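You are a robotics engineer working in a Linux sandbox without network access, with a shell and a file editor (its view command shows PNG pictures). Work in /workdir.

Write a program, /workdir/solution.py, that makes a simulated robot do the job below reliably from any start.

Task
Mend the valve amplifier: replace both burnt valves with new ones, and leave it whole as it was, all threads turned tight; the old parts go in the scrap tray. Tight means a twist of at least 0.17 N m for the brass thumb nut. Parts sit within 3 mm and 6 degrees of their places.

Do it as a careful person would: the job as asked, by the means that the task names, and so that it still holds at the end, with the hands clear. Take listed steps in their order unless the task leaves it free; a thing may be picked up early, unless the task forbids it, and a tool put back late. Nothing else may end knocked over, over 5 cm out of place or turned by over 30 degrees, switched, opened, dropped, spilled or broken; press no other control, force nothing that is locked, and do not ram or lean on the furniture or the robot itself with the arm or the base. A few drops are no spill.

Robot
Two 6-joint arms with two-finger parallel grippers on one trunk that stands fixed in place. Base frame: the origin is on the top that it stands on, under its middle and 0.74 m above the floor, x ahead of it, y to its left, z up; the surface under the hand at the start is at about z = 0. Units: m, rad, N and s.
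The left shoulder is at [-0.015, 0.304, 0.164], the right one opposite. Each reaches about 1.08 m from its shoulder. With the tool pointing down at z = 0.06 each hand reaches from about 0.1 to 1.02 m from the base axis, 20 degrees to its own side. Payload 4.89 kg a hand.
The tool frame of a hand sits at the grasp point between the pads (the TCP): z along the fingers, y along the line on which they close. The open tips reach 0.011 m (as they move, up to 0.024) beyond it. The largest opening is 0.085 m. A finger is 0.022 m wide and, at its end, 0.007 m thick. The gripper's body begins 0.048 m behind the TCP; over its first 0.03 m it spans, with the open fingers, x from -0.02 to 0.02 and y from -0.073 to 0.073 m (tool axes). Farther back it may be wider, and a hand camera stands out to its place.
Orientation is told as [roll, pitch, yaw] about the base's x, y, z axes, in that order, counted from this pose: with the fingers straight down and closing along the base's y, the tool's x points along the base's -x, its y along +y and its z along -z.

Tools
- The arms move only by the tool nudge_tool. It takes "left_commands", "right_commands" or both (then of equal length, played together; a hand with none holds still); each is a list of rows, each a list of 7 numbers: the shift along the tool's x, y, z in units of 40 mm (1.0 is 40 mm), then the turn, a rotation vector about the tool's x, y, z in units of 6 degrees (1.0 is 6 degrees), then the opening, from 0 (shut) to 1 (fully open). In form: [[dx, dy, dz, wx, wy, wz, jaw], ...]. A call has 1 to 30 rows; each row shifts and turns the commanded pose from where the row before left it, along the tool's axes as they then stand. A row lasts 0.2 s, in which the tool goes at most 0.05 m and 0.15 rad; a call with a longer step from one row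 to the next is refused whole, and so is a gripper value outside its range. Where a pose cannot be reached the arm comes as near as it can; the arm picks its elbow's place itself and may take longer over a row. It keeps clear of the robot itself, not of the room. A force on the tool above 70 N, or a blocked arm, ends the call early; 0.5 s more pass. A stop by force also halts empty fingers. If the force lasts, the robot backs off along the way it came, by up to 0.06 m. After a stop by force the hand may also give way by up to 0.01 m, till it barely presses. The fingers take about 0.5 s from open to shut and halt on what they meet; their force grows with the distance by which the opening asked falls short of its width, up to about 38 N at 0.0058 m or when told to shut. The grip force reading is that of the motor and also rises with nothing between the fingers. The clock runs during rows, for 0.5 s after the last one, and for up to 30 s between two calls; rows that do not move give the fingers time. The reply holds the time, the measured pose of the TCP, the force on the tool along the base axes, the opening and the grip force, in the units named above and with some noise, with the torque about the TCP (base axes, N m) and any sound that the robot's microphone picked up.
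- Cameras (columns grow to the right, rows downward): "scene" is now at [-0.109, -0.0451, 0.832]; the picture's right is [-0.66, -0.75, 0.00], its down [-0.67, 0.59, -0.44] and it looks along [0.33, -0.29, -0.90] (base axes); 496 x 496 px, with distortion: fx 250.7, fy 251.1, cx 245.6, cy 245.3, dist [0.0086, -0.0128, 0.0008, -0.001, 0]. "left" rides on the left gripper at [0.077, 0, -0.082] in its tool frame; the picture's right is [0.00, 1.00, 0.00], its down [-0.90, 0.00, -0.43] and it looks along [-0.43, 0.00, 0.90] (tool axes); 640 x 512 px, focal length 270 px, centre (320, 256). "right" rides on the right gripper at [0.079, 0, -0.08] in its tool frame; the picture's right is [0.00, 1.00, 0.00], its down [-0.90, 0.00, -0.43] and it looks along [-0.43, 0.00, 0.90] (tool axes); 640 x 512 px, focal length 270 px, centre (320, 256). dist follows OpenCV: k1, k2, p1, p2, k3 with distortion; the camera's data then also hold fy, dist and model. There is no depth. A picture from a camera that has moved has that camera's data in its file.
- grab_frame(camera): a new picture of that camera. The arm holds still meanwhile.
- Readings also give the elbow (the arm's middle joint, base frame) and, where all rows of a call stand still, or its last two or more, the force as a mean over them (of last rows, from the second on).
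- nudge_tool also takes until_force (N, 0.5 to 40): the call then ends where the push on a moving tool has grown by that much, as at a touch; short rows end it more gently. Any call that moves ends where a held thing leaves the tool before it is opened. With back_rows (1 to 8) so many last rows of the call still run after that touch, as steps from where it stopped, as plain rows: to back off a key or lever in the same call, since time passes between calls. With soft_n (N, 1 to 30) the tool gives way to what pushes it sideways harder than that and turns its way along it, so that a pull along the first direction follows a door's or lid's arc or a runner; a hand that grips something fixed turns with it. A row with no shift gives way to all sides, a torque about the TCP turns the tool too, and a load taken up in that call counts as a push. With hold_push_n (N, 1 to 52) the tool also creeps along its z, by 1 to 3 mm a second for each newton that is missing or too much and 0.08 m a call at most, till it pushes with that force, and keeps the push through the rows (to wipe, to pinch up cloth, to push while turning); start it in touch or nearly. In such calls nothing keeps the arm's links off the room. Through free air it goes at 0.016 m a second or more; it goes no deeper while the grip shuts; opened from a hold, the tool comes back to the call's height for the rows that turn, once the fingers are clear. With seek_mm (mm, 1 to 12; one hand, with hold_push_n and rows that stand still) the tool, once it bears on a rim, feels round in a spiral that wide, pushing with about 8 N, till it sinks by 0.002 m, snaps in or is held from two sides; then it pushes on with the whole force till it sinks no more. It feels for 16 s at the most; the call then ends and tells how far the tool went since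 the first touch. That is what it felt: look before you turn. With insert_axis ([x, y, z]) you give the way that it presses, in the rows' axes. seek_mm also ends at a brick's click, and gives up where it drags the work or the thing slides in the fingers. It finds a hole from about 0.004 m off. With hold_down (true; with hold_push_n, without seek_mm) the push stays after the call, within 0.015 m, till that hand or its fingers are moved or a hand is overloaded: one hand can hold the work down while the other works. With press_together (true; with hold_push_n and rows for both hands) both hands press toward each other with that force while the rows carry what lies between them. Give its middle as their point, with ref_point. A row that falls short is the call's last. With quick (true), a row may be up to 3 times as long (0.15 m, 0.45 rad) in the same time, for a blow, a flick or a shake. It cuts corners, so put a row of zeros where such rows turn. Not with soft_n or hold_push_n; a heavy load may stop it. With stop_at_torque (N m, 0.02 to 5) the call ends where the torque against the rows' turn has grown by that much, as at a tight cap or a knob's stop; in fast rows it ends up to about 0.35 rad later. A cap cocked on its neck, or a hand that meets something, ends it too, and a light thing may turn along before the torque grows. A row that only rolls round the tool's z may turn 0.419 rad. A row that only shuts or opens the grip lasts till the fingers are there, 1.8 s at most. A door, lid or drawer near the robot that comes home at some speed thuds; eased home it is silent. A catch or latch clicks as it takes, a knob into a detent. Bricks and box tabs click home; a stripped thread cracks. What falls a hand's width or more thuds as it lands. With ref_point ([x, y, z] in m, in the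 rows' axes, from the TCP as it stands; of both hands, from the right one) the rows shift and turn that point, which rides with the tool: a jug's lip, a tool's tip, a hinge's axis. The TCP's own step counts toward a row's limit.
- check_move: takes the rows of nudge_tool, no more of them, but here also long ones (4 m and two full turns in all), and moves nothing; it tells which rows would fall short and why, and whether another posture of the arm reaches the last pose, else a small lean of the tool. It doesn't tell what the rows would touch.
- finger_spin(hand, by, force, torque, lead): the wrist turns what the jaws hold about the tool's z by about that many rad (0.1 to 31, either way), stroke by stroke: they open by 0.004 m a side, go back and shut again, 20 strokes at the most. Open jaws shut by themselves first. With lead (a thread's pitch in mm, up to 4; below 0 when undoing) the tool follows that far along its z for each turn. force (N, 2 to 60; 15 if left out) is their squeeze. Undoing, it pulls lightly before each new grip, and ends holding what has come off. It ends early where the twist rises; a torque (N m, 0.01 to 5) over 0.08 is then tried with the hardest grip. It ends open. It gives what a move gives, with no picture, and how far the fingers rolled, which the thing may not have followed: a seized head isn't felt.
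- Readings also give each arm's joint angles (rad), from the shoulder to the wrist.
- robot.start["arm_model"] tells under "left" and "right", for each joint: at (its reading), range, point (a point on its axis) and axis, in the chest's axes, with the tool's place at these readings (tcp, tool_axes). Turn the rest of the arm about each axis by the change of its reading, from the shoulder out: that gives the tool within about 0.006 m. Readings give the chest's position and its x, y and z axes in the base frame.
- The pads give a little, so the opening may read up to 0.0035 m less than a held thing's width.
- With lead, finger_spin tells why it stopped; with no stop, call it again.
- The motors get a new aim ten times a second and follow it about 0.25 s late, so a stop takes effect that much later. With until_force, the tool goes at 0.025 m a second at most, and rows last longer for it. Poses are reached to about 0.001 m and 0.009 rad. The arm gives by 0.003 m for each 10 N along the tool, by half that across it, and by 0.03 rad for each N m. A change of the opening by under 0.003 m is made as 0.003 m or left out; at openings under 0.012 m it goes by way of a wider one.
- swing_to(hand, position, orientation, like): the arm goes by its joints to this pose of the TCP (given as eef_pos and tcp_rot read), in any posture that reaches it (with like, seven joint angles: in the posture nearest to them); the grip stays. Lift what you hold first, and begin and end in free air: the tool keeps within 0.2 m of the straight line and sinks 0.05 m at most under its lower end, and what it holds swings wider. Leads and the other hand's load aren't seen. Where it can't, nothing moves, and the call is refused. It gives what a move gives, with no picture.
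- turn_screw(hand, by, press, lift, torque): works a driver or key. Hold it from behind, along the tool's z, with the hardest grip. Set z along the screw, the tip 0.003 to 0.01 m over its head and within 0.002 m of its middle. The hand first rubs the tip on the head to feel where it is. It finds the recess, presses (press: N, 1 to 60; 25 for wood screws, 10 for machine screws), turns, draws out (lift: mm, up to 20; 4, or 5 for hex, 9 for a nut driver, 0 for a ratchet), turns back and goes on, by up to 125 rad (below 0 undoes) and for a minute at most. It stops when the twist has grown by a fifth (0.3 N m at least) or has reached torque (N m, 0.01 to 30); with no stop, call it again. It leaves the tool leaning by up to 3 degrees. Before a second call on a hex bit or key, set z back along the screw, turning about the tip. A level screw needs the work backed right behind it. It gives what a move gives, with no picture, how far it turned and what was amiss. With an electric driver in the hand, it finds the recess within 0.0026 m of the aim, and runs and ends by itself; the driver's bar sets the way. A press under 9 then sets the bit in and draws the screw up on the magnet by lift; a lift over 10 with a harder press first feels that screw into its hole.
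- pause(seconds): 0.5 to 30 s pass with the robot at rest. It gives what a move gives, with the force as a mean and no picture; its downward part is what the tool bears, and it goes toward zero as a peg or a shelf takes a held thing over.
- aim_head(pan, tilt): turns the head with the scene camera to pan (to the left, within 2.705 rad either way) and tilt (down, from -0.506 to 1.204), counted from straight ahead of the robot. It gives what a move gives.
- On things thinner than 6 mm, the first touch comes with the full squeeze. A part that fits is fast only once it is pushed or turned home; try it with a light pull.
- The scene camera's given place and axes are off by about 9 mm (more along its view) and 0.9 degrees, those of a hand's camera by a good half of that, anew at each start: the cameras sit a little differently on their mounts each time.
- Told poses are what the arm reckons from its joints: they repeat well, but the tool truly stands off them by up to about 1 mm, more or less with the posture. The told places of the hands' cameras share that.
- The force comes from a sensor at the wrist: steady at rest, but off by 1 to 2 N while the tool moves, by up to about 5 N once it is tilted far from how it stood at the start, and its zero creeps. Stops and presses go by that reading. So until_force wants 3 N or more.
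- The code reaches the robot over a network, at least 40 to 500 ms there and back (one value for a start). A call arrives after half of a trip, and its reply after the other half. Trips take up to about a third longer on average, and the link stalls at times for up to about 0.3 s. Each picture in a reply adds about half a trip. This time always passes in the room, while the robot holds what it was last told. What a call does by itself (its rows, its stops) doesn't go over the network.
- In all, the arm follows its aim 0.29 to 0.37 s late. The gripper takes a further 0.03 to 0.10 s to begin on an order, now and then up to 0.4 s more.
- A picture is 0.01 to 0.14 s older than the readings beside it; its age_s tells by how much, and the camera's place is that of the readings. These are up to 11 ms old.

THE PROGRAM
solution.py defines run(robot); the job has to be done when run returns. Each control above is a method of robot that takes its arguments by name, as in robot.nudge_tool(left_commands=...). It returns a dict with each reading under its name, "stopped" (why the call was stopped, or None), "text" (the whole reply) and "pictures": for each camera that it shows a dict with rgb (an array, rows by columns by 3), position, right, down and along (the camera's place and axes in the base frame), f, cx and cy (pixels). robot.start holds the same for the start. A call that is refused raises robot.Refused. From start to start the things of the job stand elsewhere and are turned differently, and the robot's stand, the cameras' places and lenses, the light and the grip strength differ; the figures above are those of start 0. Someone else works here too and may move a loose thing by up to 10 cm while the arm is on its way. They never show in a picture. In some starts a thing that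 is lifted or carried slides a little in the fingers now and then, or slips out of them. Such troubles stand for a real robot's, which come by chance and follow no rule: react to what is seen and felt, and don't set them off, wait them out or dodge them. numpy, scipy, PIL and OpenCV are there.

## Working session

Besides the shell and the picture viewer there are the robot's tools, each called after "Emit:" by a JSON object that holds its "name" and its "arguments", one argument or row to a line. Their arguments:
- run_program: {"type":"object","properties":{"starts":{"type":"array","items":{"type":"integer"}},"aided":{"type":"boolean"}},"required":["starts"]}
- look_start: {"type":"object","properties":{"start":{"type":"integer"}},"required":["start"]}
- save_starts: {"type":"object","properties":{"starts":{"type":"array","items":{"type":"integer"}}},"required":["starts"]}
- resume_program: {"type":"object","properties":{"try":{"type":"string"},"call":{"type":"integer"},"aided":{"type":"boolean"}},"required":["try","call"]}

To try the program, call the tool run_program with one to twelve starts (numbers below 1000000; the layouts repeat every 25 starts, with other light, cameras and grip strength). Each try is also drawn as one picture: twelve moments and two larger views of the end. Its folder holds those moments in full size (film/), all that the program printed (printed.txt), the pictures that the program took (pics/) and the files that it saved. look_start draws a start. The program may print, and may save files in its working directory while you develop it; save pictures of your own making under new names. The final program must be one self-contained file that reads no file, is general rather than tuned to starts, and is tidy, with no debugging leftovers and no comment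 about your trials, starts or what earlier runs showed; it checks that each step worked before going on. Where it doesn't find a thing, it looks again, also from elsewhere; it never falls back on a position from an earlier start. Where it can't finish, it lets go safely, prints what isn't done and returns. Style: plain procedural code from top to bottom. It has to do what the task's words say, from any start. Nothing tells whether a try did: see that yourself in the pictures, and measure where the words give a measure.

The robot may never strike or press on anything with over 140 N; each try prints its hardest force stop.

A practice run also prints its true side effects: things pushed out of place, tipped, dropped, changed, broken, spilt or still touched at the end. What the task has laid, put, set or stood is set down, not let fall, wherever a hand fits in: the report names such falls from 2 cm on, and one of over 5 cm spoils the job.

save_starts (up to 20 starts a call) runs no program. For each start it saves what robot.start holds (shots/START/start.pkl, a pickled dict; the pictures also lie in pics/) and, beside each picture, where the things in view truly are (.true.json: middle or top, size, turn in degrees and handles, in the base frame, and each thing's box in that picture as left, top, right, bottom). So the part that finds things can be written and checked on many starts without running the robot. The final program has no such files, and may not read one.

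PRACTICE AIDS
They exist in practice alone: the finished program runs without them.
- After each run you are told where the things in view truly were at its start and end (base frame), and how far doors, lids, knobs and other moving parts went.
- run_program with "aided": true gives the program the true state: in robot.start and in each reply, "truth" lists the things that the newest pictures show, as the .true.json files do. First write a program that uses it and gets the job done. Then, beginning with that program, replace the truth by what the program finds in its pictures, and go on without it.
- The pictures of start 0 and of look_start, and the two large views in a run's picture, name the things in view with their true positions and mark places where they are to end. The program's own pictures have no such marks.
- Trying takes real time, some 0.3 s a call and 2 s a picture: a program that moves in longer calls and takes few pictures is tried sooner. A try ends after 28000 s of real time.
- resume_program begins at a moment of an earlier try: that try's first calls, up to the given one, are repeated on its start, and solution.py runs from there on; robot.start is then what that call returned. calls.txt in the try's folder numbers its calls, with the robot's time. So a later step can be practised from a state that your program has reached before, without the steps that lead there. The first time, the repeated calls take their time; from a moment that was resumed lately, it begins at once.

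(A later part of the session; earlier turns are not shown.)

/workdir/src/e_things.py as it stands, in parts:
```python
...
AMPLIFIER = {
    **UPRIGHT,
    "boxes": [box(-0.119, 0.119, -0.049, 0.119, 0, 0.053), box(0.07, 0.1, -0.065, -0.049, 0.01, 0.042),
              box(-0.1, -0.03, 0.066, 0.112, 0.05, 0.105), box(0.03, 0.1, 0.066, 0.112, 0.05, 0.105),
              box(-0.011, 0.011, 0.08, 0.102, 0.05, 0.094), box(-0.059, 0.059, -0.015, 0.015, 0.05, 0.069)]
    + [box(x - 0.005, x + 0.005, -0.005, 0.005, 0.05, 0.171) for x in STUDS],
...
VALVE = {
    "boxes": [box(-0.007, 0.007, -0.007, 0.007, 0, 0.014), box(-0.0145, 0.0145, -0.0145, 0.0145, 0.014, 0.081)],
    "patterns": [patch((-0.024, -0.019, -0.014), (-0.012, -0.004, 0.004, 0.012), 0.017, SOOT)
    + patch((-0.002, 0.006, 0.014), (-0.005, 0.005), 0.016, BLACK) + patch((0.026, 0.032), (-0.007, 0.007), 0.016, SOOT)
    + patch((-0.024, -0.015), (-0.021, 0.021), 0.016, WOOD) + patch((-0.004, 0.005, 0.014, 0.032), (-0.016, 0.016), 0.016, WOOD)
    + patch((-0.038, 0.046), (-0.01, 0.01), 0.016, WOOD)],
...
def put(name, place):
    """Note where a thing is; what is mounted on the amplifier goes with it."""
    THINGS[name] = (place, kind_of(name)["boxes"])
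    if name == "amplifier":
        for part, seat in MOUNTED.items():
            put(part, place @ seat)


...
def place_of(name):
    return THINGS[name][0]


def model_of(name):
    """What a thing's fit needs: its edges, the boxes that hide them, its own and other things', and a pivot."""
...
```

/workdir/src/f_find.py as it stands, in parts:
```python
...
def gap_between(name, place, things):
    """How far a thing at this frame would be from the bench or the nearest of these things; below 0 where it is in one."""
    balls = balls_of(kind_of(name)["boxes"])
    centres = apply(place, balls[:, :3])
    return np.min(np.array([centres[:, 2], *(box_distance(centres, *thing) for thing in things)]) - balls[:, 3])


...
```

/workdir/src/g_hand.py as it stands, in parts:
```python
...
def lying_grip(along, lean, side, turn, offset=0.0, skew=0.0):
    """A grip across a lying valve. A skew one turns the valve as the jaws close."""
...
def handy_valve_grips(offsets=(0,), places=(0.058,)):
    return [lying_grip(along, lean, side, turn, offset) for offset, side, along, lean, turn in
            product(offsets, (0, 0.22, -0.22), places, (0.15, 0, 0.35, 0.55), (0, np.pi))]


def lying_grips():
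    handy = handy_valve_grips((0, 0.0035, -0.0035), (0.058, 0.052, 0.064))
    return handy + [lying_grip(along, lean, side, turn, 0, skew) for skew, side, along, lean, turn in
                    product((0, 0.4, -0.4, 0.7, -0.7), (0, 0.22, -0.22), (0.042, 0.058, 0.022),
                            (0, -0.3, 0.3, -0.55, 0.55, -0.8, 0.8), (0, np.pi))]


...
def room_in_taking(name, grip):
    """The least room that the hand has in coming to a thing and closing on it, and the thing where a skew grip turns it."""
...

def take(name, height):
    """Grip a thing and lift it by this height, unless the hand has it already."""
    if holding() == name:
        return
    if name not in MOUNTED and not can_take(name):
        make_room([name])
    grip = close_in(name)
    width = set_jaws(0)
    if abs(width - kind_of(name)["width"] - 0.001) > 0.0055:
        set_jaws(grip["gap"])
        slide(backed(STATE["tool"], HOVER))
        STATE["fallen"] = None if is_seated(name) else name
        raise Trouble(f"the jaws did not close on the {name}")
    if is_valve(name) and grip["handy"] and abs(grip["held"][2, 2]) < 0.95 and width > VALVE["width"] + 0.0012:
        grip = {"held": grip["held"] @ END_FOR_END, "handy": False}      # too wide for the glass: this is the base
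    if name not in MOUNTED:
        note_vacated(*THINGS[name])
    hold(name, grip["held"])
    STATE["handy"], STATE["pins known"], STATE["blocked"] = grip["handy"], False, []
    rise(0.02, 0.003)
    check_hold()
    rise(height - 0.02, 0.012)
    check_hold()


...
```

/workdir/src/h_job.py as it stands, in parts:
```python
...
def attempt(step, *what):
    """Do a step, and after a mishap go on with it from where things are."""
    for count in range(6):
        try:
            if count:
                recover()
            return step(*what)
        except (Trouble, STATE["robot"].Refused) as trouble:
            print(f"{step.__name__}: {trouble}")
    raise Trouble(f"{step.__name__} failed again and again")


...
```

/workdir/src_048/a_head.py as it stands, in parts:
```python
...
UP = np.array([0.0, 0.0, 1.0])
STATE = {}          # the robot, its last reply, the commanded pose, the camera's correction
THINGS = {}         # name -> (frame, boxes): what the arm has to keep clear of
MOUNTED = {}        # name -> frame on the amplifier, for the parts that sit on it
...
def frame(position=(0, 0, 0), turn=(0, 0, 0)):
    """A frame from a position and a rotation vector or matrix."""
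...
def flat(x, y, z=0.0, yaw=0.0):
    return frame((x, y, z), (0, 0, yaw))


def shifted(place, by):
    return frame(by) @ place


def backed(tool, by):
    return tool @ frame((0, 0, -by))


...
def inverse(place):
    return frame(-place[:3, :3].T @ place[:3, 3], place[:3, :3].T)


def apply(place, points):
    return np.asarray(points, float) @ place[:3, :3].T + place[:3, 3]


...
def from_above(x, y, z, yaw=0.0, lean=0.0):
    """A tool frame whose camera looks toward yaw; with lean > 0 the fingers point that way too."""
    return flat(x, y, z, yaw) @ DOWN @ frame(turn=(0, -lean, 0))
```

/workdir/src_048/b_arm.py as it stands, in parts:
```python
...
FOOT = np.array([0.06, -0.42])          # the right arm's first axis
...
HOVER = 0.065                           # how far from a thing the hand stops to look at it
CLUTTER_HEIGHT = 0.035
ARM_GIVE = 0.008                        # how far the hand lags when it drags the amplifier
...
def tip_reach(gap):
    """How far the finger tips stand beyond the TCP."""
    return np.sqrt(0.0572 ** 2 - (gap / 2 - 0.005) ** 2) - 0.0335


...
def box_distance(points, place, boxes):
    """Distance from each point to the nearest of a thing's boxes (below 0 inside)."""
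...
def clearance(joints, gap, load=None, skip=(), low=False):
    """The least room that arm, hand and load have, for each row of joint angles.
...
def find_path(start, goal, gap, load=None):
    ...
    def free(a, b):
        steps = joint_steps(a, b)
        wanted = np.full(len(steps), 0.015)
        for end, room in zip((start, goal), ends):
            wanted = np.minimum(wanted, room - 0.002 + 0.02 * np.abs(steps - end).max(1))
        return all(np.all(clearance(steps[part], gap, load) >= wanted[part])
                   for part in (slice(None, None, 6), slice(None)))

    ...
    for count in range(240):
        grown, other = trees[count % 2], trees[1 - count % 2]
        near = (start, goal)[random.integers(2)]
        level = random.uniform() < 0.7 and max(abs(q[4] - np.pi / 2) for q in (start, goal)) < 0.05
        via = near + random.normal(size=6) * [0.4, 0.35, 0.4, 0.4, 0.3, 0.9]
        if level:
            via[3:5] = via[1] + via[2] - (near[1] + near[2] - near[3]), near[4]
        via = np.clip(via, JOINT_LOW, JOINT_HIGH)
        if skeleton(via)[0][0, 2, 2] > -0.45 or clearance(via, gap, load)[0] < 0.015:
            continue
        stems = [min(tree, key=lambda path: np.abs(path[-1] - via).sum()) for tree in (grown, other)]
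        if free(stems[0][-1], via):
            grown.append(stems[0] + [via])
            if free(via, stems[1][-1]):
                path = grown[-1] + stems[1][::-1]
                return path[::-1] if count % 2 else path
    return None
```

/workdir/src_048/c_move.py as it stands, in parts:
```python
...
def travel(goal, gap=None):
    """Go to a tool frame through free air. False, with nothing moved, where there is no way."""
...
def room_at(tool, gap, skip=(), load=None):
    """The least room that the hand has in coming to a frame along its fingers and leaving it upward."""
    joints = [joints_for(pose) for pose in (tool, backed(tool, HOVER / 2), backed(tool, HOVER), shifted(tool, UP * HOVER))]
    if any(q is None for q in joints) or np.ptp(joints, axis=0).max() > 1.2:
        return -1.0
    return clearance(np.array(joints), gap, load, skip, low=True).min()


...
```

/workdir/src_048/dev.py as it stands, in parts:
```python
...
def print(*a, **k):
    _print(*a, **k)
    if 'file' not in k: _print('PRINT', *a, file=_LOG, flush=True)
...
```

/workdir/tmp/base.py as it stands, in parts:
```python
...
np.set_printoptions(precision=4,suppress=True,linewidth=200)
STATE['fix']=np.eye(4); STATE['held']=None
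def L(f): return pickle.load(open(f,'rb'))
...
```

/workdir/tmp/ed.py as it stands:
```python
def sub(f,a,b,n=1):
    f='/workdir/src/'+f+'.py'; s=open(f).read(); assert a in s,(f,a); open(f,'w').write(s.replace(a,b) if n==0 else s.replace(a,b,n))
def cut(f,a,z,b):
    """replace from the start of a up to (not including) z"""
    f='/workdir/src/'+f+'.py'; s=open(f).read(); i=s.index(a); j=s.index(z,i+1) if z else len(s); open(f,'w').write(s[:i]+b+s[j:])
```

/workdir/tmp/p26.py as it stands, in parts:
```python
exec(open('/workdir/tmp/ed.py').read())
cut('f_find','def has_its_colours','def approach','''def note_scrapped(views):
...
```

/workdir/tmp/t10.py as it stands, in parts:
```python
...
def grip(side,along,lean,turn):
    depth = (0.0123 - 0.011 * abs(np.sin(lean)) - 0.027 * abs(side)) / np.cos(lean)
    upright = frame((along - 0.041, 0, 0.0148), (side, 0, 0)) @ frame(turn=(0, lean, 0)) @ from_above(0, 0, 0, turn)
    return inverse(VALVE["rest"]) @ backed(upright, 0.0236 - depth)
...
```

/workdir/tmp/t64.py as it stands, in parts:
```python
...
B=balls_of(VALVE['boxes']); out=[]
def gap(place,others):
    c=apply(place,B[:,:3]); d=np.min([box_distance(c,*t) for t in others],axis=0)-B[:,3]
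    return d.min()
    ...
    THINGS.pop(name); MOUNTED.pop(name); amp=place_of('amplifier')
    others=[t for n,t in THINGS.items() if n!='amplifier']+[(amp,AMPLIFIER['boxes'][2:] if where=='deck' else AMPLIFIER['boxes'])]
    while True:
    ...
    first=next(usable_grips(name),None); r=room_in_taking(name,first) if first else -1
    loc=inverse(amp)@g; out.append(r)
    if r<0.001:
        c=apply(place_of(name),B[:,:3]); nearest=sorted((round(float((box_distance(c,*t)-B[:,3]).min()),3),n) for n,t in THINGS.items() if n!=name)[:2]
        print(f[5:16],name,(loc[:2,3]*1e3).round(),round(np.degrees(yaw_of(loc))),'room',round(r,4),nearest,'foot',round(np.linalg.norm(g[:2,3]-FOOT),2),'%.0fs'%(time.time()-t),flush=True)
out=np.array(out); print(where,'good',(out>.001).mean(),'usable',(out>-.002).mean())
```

View /workdir/tmp/a.png

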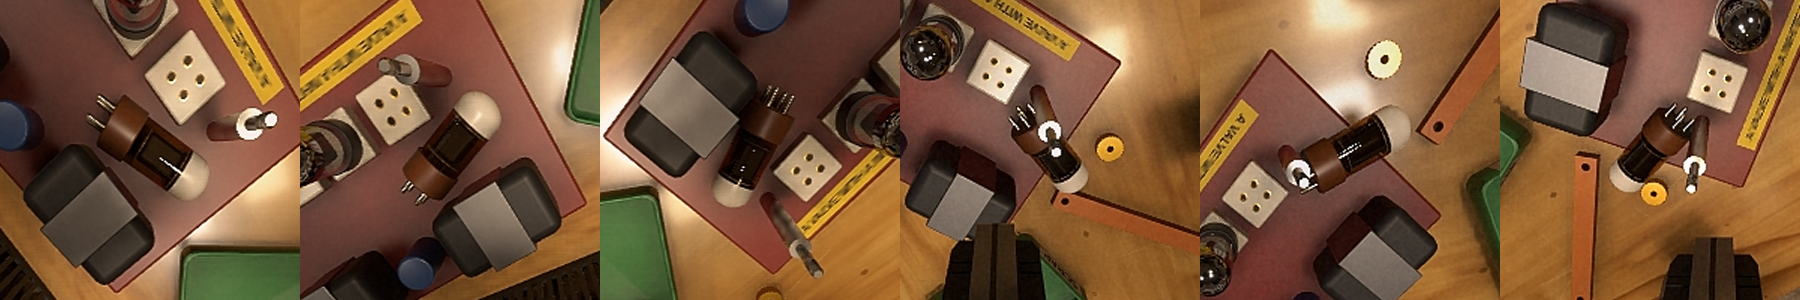

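```bash
cd /workdir && cat > tmp/t72.py <<'E'
src=open('/workdir/tmp/t64.py').read()
src=src.replace("others=[t for n,t in THINGS.items() if n!='amplifier']+[(amp,AMPLIFIER['boxes'][2:]","put('amplifier',amp); others=[t for n,t in THINGS.items() if n!='amplifier']+[(amp,AMPLIFIER['boxes'][2:]")
src=src.replace("    loc=inverse(amp)@g; out.append(r)\n","""    loc=inverse(amp)@g; res=''
    if np.linalg.norm(g[:2,3]-FOOT)<.17: continue
    if r<.001:
        r2,best=explore(name); res=f'-> {r2:.4f} {best}'; out2.append(r2)
    else: out2.append(r)
    out.append(r)
""").replace("nearest,'foot'","res,nearest[:1],'foot'").replace("out=[]","out=[]; out2=[]")
src=src.replace("def gap(place","""def odd(along,lean,side,turn,skew,depth,margin):
    point=inverse(VALVE['rest'])@frame((along-.041,0,.0148))
    deep=min((0.0123-0.011*abs(np.sin(lean))-0.027*abs(side))/np.cos(lean),depth)
    deep=max(deep,.002-0.011*abs(np.sin(lean))/np.cos(lean))
    hand=backed(frame(turn=(0,lean,0))@from_above(0,0,0,turn),.0236-deep)
    width=.032 if along<.043 else .0285
    return {'tool':point@flat(0,0,0,skew)@frame(turn=(side,0,0))@hand,'held':inverse(point@hand),'gap':(width+.022*abs(np.sin(skew)))/np.cos(skew)+margin,'skew':skew}
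def explore(name):
    R=np.random.default_rng(1); lo=np.array([.018,-.8,-.6,0,-.5,.004]); hi=np.array([.068,.8,.6,1,.5,.012])
    def f(x): return room_in_taking(name,odd(x[0],x[1],x[2],np.pi*round(x[3]),x[4],x[5],.005))
    X=R.uniform(lo,hi,(500,6)); X[:250,4]=0; F=np.array([f(x) for x in X]); best=(-1,None)
    for i in np.argsort(-F)[:3]:
        x,v=X[i],F[i]
        for _ in range(80):
            y=np.clip(x+R.normal(size=6)*(hi-lo)*.07,lo,hi); w=f(y)
            if w>v: x,v=y,w
        if v>best[0]: best=(v,x.round(3))
    return best
def gap(place""")
src+="\nout2=np.array(out2); print('rich good',(out2>.001).mean(),'usable',(out2>-.001).mean())"
exec(src)
E
(OMP_NUM_THREADS=1 python3 tmp/t72.py deck 40 0 > tmp/o1.txt 2>&1 &  OMP_NUM_THREADS=1 python3 tmp/t72.py bench 70 0 > tmp/o2.txt 2>&1; wait); cat tmp/o1.txt tmp/o2.txt | cut -c10-
```

```text
38 valve 0 [-71.  28.] 9 room 0.0004 -> 0.0088 [ 0.018 -0.8   -0.397  0.234  0.028  0.008] [(0.0, 'amplifier')] foot 0.33 13s
64 valve 2 [-8. 43.] -1 room -1 -> -0.0010 [0.067 0.198 0.073 0.374 0.297 0.004] [(0.002, 'amplifier')] foot 0.33 9s
32 valve 0 [67. 46.] 168 room -1 -> -0.0020 [ 0.019 -0.012  0.576  0.914 -0.499  0.004] [(0.001, 'amplifier')] foot 0.27 9s
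36 valve 2 [-61.  49.] -4 room -1 -> -0.0020 [ 0.068  0.196 -0.04   0.309 -0.39   0.007] [(0.002, 'amplifier')] foot 0.31 10s
38 valve 2 [-37.  35.] 26 room -1 -> -0.0020 [ 0.018 -0.583  0.427  0.861 -0.408  0.008] [(0.0, 'amplifier')] foot 0.32 9s
64 valve 0 [ 7. 31.] -178 room -1 -> -0.0021 [ 0.067  0.141  0.296  0.    -0.46   0.007] [(0.001, 'amplifier')] foot 0.32 9s
60 valve 0 [-22.  43.] -22 room 0.0001 -> 0.0011 [ 0.037  0.048  0.114  0.709 -0.151  0.009] [(0.002, 'amplifier')] foot 0.3 9s
32 valve 0 [52. 36.] 151 room -1 -> -0.0007 [ 0.068  0.8   -0.487  0.238 -0.071  0.01 ] [(0.001, 'amplifier')] foot 0.27 8s
60 valve 0 [-59.  33.] -152 room -0.0005 -> 0.0010 [ 0.068  0.8    0.6    0.923 -0.41   0.007] [(0.001, 'amplifier')] foot 0.33 10s
62 valve 0 [ 6. 54.] -5 room -1 -> -0.0017 [ 0.021 -0.237  0.218  0.    -0.099  0.012] [(0.0, 'amplifier')] foot 0.36 9s
62 valve 0 [-45.  43.] -24 room -1 -> -0.0011 [ 0.054 -0.064 -0.289  0.987 -0.262  0.006] [(0.002, 'amplifier')] foot 0.4 8s
38 valve 0 [-14.  52.] -178 room -1 -> 0.0007 [ 0.053 -0.1   -0.272  0.687 -0.5    0.011] [(0.0, 'amplifier')] foot 0.33 10s
36 valve 0 [-7. 40.] 24 room -0.0008 -> 0.0037 [0.051 0.511 0.375 0.323 0.5   0.009] [(0.002, 'amplifier')] foot 0.31 8s
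64 valve 0 [-64.  45.] -178 room -0.0018 -> 0.0044 [ 0.068  0.8   -0.498  0.529 -0.041  0.004] [(0.002, 'amplifier')] foot 0.32 9s
36 valve 0 [17. 45.] 162 room -1 -> 0.0021 [ 0.049  0.481 -0.368  0.594 -0.479  0.007] [(0.002, 'amplifier')] foot 0.31 11s
32 valve 2 [65. 35.] 161 room -1 -> 0.0034 [ 0.018 -0.446  0.6    0.647 -0.068  0.006] [(0.002, 'amplifier')] foot 0.26 9s
36 valve 0 [-42.  30.] -177 room -1 -> -0.0010 [ 0.022  0.071  0.188  0.041 -0.5    0.006] [(0.0, 'amplifier')] foot 0.3 9s
62 valve 0 [-20.  54.] 12 room -1 -> -0.0021 [0.051 0.536 0.323 0.275 0.473 0.012] [(0.0, 'amplifier')] foot 0.38 9s
 0.5135135135135135 usable 0.6486486486486487
 0.6756756756756757 usable 0.7837837837837838
64 valve 0 [-82. -97.] -18 room 0.0005 -> 0.0077 [ 0.019 -0.795  0.403  0.41  -0.092  0.006] [(0.03, 'amplifier')] foot 0.17 7s
36 valve 0 [ 110. -144.] 95 room 0.0008 -> 0.0064 [ 0.018  0.005  0.539  0.693 -0.231  0.012] [(0.007, 'spare 0')] foot 0.19 8s
36 valve 0 [-47. 168.] -168 room -1 -> 0.0033 [0.068 0.618 0.363 0.986 0.148 0.011] [(0.003, 'leaflet block')] foot 0.43 11s
36 valve 0 [-42. 176.] -180 room -1 -> -0.0039 [ 0.068  0.8   -0.144  0.565  0.012  0.011] [(0.0, 'leaflet block')] foot 0.44 11s
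29 valve 0 [102. 137.] 177 room -1 -> -0.0010 [ 0.05  -0.598  0.54   0.549  0.02   0.012] [(0.003, 'amplifier')] foot 0.32 10s
62 valve 2 [ 35. 139.] 12 room -1 -> 0.0030 [ 0.068  0.739 -0.374  0.868 -0.137  0.012] [(0.003, 'amplifier')] foot 0.39 10s
64 valve 0 [-49. -73.] 161 room -1 -> -0.0044 [ 0.035 -0.662 -0.447  0.294  0.477  0.011] [(0.001, 'amplifier')] foot 0.2 6s
36 valve 0 [-163.  112.] 135 room 0.0009 -> -0.0002 [ 0.068 -0.193  0.408  0.855  0.027  0.011] [(0.001, 'tray')] foot 0.4 11s
32 valve 0 [-14. 163.] -15 room -1 -> -0.0128 [ 0.025 -0.652  0.439  0.888 -0.019  0.007] [(0.006, 'cage')] foot 0.41 9s
64 valve 2 [-166.  114.] 130 room -0.0002 -> 0.0037 [ 0.056 -0.155 -0.267  0.207 -0.18   0.007] [(0.0, 'nut 0')] foot 0.39 10s
29 valve 2 [ -2. 145.] 178 room -1 -> 0.0064 [ 0.055 -0.726  0.555  0.524 -0.041  0.006] [(0.001, 'cage')] foot 0.38 11s
62 valve 0 [ 57. 134.] 2 room -1 -> -0.0018 [ 0.068  0.8   -0.563  0.618  0.105  0.007] [(0.0, 'amplifier')] foot 0.37 8s
64 valve 2 [-71. 141.] -11 room -1 -> -0.0162 [ 0.018 -0.391  0.6    0.385 -0.054  0.009] [(0.001, 'leaflet block')] foot 0.41 9s
d 0.7346938775510204 usable 0.8163265306122449
 0.8571428571428571 usable 0.8775510204081632
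```

```bash
cd /workdir && cat > tmp/p27.py <<'E'
exec(open('/workdir/tmp/ed.py').read())
sub('b_arm','wanted = np.full(len(steps), 0.015)','wanted = np.full(len(steps), STATE["margin"])')
sub('b_arm','clearance(via, gap, load)[0] < 0.015:','clearance(via, gap, load)[0] < STATE["margin"]:')
sub('h_job','''    for count in range(6):
        try:
            if count:''','''    for count, margin in enumerate(MARGINS):
        STATE["margin"] = margin
        try:
            if count:''')
sub('b_arm','''CLUTTER_HEIGHT =''','''MARGINS = (0.015, 0.015, 0.011, 0.008, 0.006, 0.006, 0.006)        # the room kept on the way, for one try of a step after another
CLUTTER_HEIGHT =''')
sub('g_hand','''def lying_grips():
    handy = handy_valve_grips((0, 0.0035, -0.0035), (0.058, 0.052, 0.064))
    return handy + [lying_grip(along, lean, side, turn, 0, skew) for skew, side, along, lean, turn in
                    product((0, 0.4, -0.4, 0.7, -0.7), (0, 0.22, -0.22), (0.042, 0.058, 0.022),
                            (0, -0.3, 0.3, -0.55, 0.55, -0.8, 0.8), (0, np.pi))]
''','''def odd_valve_grips(skews):
    return [lying_grip(along, lean, side, turn, 0, skew) for skew, side, along, lean, turn in
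            product(skews, (0, 0.22, -0.22), (0.042, 0.058, 0.022), (0, -0.3, 0.3, -0.55, 0.55, -0.8, 0.8), (0, np.pi))]


def lying_grips():
    return handy_valve_grips((0, 0.0035, -0.0035), (0.058, 0.052, 0.064)) + odd_valve_grips((0, 0.4, -0.4, 0.7, -0.7))
''')
sub('g_hand','''def take(name, height):''','''def ways_to_free(name):
    """Short shifts of a lying valve, along and across itself, to where the jaws get round it; the best first."""
    place, others = place_of(name), model_of(name)["others"]
    ground, least = place @ inverse(VALVE["rest"]), min(gap_between(name, place, others), 0) - 0.002
    ways = []
    for along, across in product(np.arange(-0.06, 0.061, 0.015), (0, 0.007, -0.007, 0.015, -0.015)):
        way = [ground @ flat(along * share, across * share) @ VALVE["rest"] for share in (0.33, 0.67, 1)]
        borne = box_distance(apply(way[-1], 0.04 * UP) - 0.025 * UP, *THINGS["amplifier"]) < -0.006 or name not in MOUNTED
        if borne and all(gap_between(name, step, others) > least for step in way):
            room = max(room_at(way[-1] @ grip["tool"], grip["gap"], (name,)) for grip in odd_valve_grips((0,))[::3])
            ways.append((min(room, 0.008) - 0.04 * abs(along) - 0.1 * abs(across), room, along, across))
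    return [ground[:3, :3] @ (along, 2 * across, 0) for _, room, along, across in sorted(ways, reverse=True) if room > 0.001]


def draw_free(name):
    """Press the finger tips on a lying valve that the jaws cannot get round, and draw it into the open.

    It rolls sideways half as far as the fingers go.
    """
    ground = place_of(name) @ inverse(VALVE["rest"])
    for shift, lean, side, along, turn in product(ways_to_free(name)[:4], (0, 0.4, -0.4), (0, 0.25, -0.25), (0.004, 0.016, -0.018), range(4)):
        tips = ground @ frame((along, 0, 0.027), (side, lean, 0)) @ from_above(0, 0, 0, turn * np.pi / 2)
        tool = backed(tips, tip_reach(0.012))
        if all(room_at(shifted(tool, share * shift), 0.012, (name,)) > 0.001 for share in (0, 0.5, 1)):
            if travel(backed(tool, HOVER), 0.012):
                slide(backed(tool, 0.012))
                slide(backed(tool, -0.008), 0.001, until_force=3)
                slide(shifted(STATE["tool"], shift), 0.003, until_force=12)
                slide(backed(STATE["tool"], HOVER))
                find_fallen(name)
                return True
    return False


def take(name, height):''')
E
python3 tmp/p27.py; sed -i "s/^STATE\['fix'\]=np.eye(4);/STATE['margin']=.015; STATE['fix']=np.eye(4);/" tmp/base.py
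cat > tmp/t73.py <<'E'
src=open('/workdir/tmp/t64.py').read()
src=src.replace("others=[t for n,t in THINGS.items() if n!='amplifier']+[(amp,AMPLIFIER['boxes'][2:]","put('amplifier',amp); others=[t for n,t in THINGS.items() if n!='amplifier']+[(amp,AMPLIFIER['boxes'][2:]")
src=src.replace("    loc=inverse(amp)@g; out.append(r)\n","""    loc=inverse(amp)@g; res=''
    if np.linalg.norm(g[:2,3]-FOOT)<.17: continue
    if r<.001:
        ws=ways_to_free(name); ok=draw_free(name); res=f'-> {len(ws)} {ws and (ws[0]@g[:3,:3])[:2].round(3)} {ok}'; out2.append(ok)
    else: out2.append(True)
    out.append(r)
""").replace("nearest,'foot'","res,nearest[:1],'foot'").replace("out=[]","out=[]; out2=[]")
src=src.replace("def gap(place","""def travel(*a,**k): return True
def slide(*a,**k): pass
def find_fallen(n): pass
def gap(place""")
src+="\nprint('with draw',np.mean(out2))"
exec(src)
E
(OMP_NUM_THREADS=1 python3 tmp/t73.py deck 40 0 > tmp/o1.txt 2>&1 &  OMP_NUM_THREADS=1 python3 tmp/t73.py bench 70 0 > tmp/o2.txt 2>&1; wait); cat tmp/o1.txt tmp/o2.txt | cut -c10-
```

```text
38 valve 0 [-71.  28.] 9 room 0.0004 -> 7 [-0.015 -0.   ] True [(0.0, 'amplifier')] foot 0.33 17s
64 valve 2 [-8. 43.] -1 room -1 -> 1 [-0.06 -0.03] False [(0.002, 'amplifier')] foot 0.33 22s
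32 valve 0 [67. 46.] 168 room -1 -> 7 [-0.03  0.  ] True [(0.001, 'amplifier')] foot 0.27 16s
36 valve 2 [-61.  49.] -4 room -1 -> 7 [-0.045 -0.   ] True [(0.002, 'amplifier')] foot 0.31 18s
38 valve 2 [-37.  35.] 26 room -1 -> 2 [-0.06  0.03] True [(0.0, 'amplifier')] foot 0.32 13s
64 valve 0 [ 7. 31.] -178 room -1 -> 1 [-0.06  0.  ] True [(0.001, 'amplifier')] foot 0.32 18s
60 valve 0 [-22.  43.] -22 room 0.0001 -> 0 [] False [(0.002, 'amplifier')] foot 0.3 7s
32 valve 0 [52. 36.] 151 room -1 -> 0 [] False [(0.001, 'amplifier')] foot 0.27 10s
60 valve 0 [-59.  33.] -152 room -0.0005 -> 8 [ 0.045 -0.   ] True [(0.001, 'amplifier')] foot 0.33 15s
62 valve 0 [ 6. 54.] -5 room -1 -> 0 [] False [(0.0, 'amplifier')] foot 0.36 17s
62 valve 0 [-45.  43.] -24 room -1 -> 0 [] False [(0.002, 'amplifier')] foot 0.4 9s
38 valve 0 [-14.  52.] -178 room -1 -> 1 [0.06 0.03] True [(0.0, 'amplifier')] foot 0.33 20s
36 valve 0 [-7. 40.] 24 room -0.0008 -> 0 [] False [(0.002, 'amplifier')] foot 0.31 11s
64 valve 0 [-64.  45.] -178 room -0.0018 -> 11 [ 0.03 -0.  ] True [(0.002, 'amplifier')] foot 0.32 23s
36 valve 0 [17. 45.] 162 room -1 -> 0 [] False [(0.002, 'amplifier')] foot 0.31 14s
32 valve 2 [65. 35.] 161 room -1 -> 3 [-0.03 -0.03] True [(0.002, 'amplifier')] foot 0.26 15s
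36 valve 0 [-42.  30.] -177 room -1 -> 8 [0.045 0.   ] True [(0.0, 'amplifier')] foot 0.3 19s
62 valve 0 [-20.  54.] 12 room -1 -> 3 [-0.06  -0.014] True [(0.0, 'amplifier')] foot 0.38 13s
 0.5135135135135135 usable 0.6486486486486487
 0.8108108108108109
64 valve 0 [-82. -97.] -18 room 0.0005 -> 27 [-0.015 -0.014] True [(0.03, 'amplifier')] foot 0.17 14s
36 valve 0 [ 110. -144.] 95 room 0.0008 -> 23 [-0.03  0.  ] True [(0.007, 'spare 0')] foot 0.19 11s
36 valve 0 [-47. 168.] -168 room -1 -> 5 [ 0.06  -0.014] True [(0.003, 'leaflet block')] foot 0.43 19s
36 valve 0 [-42. 176.] -180 room -1 -> 5 [0.06 0.  ] False [(0.0, 'leaflet block')] foot 0.44 22s
29 valve 0 [102. 137.] 177 room -1 -> 3 [-0.015 -0.03 ] True [(0.003, 'amplifier')] foot 0.32 20s
62 valve 2 [ 35. 139.] 12 room -1 -> 6 [ 0.06 -0.  ] True [(0.003, 'amplifier')] foot 0.39 19s
64 valve 0 [-49. -73.] 161 room -1 -> 8 [-0.06  -0.014] True [(0.001, 'amplifier')] foot 0.2 12s
36 valve 0 [-163.  112.] 135 room 0.0009 -> 7 [ 0.06 -0.03] True [(0.001, 'tray')] foot 0.4 16s
32 valve 0 [-14. 163.] -15 room -1 -> 1 [-0.06 -0.03] True [(0.006, 'cage')] foot 0.41 24s
64 valve 2 [-166.  114.] 130 room -0.0002 -> 0 [] False [(0.0, 'nut 0')] foot 0.39 7s
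29 valve 2 [ -2. 145.] 178 room -1 -> 5 [-0.015 -0.03 ] True [(0.001, 'cage')] foot 0.38 18s
62 valve 0 [ 57. 134.] 2 room -1 -> 5 [0.06 0.03] True [(0.0, 'amplifier')] foot 0.37 18s
64 valve 2 [-71. 141.] -11 room -1 -> 0 [] False [(0.001, 'leaflet block')] foot 0.41 9s
d 0.7346938775510204 usable 0.8163265306122449
 0.9387755102040817
```

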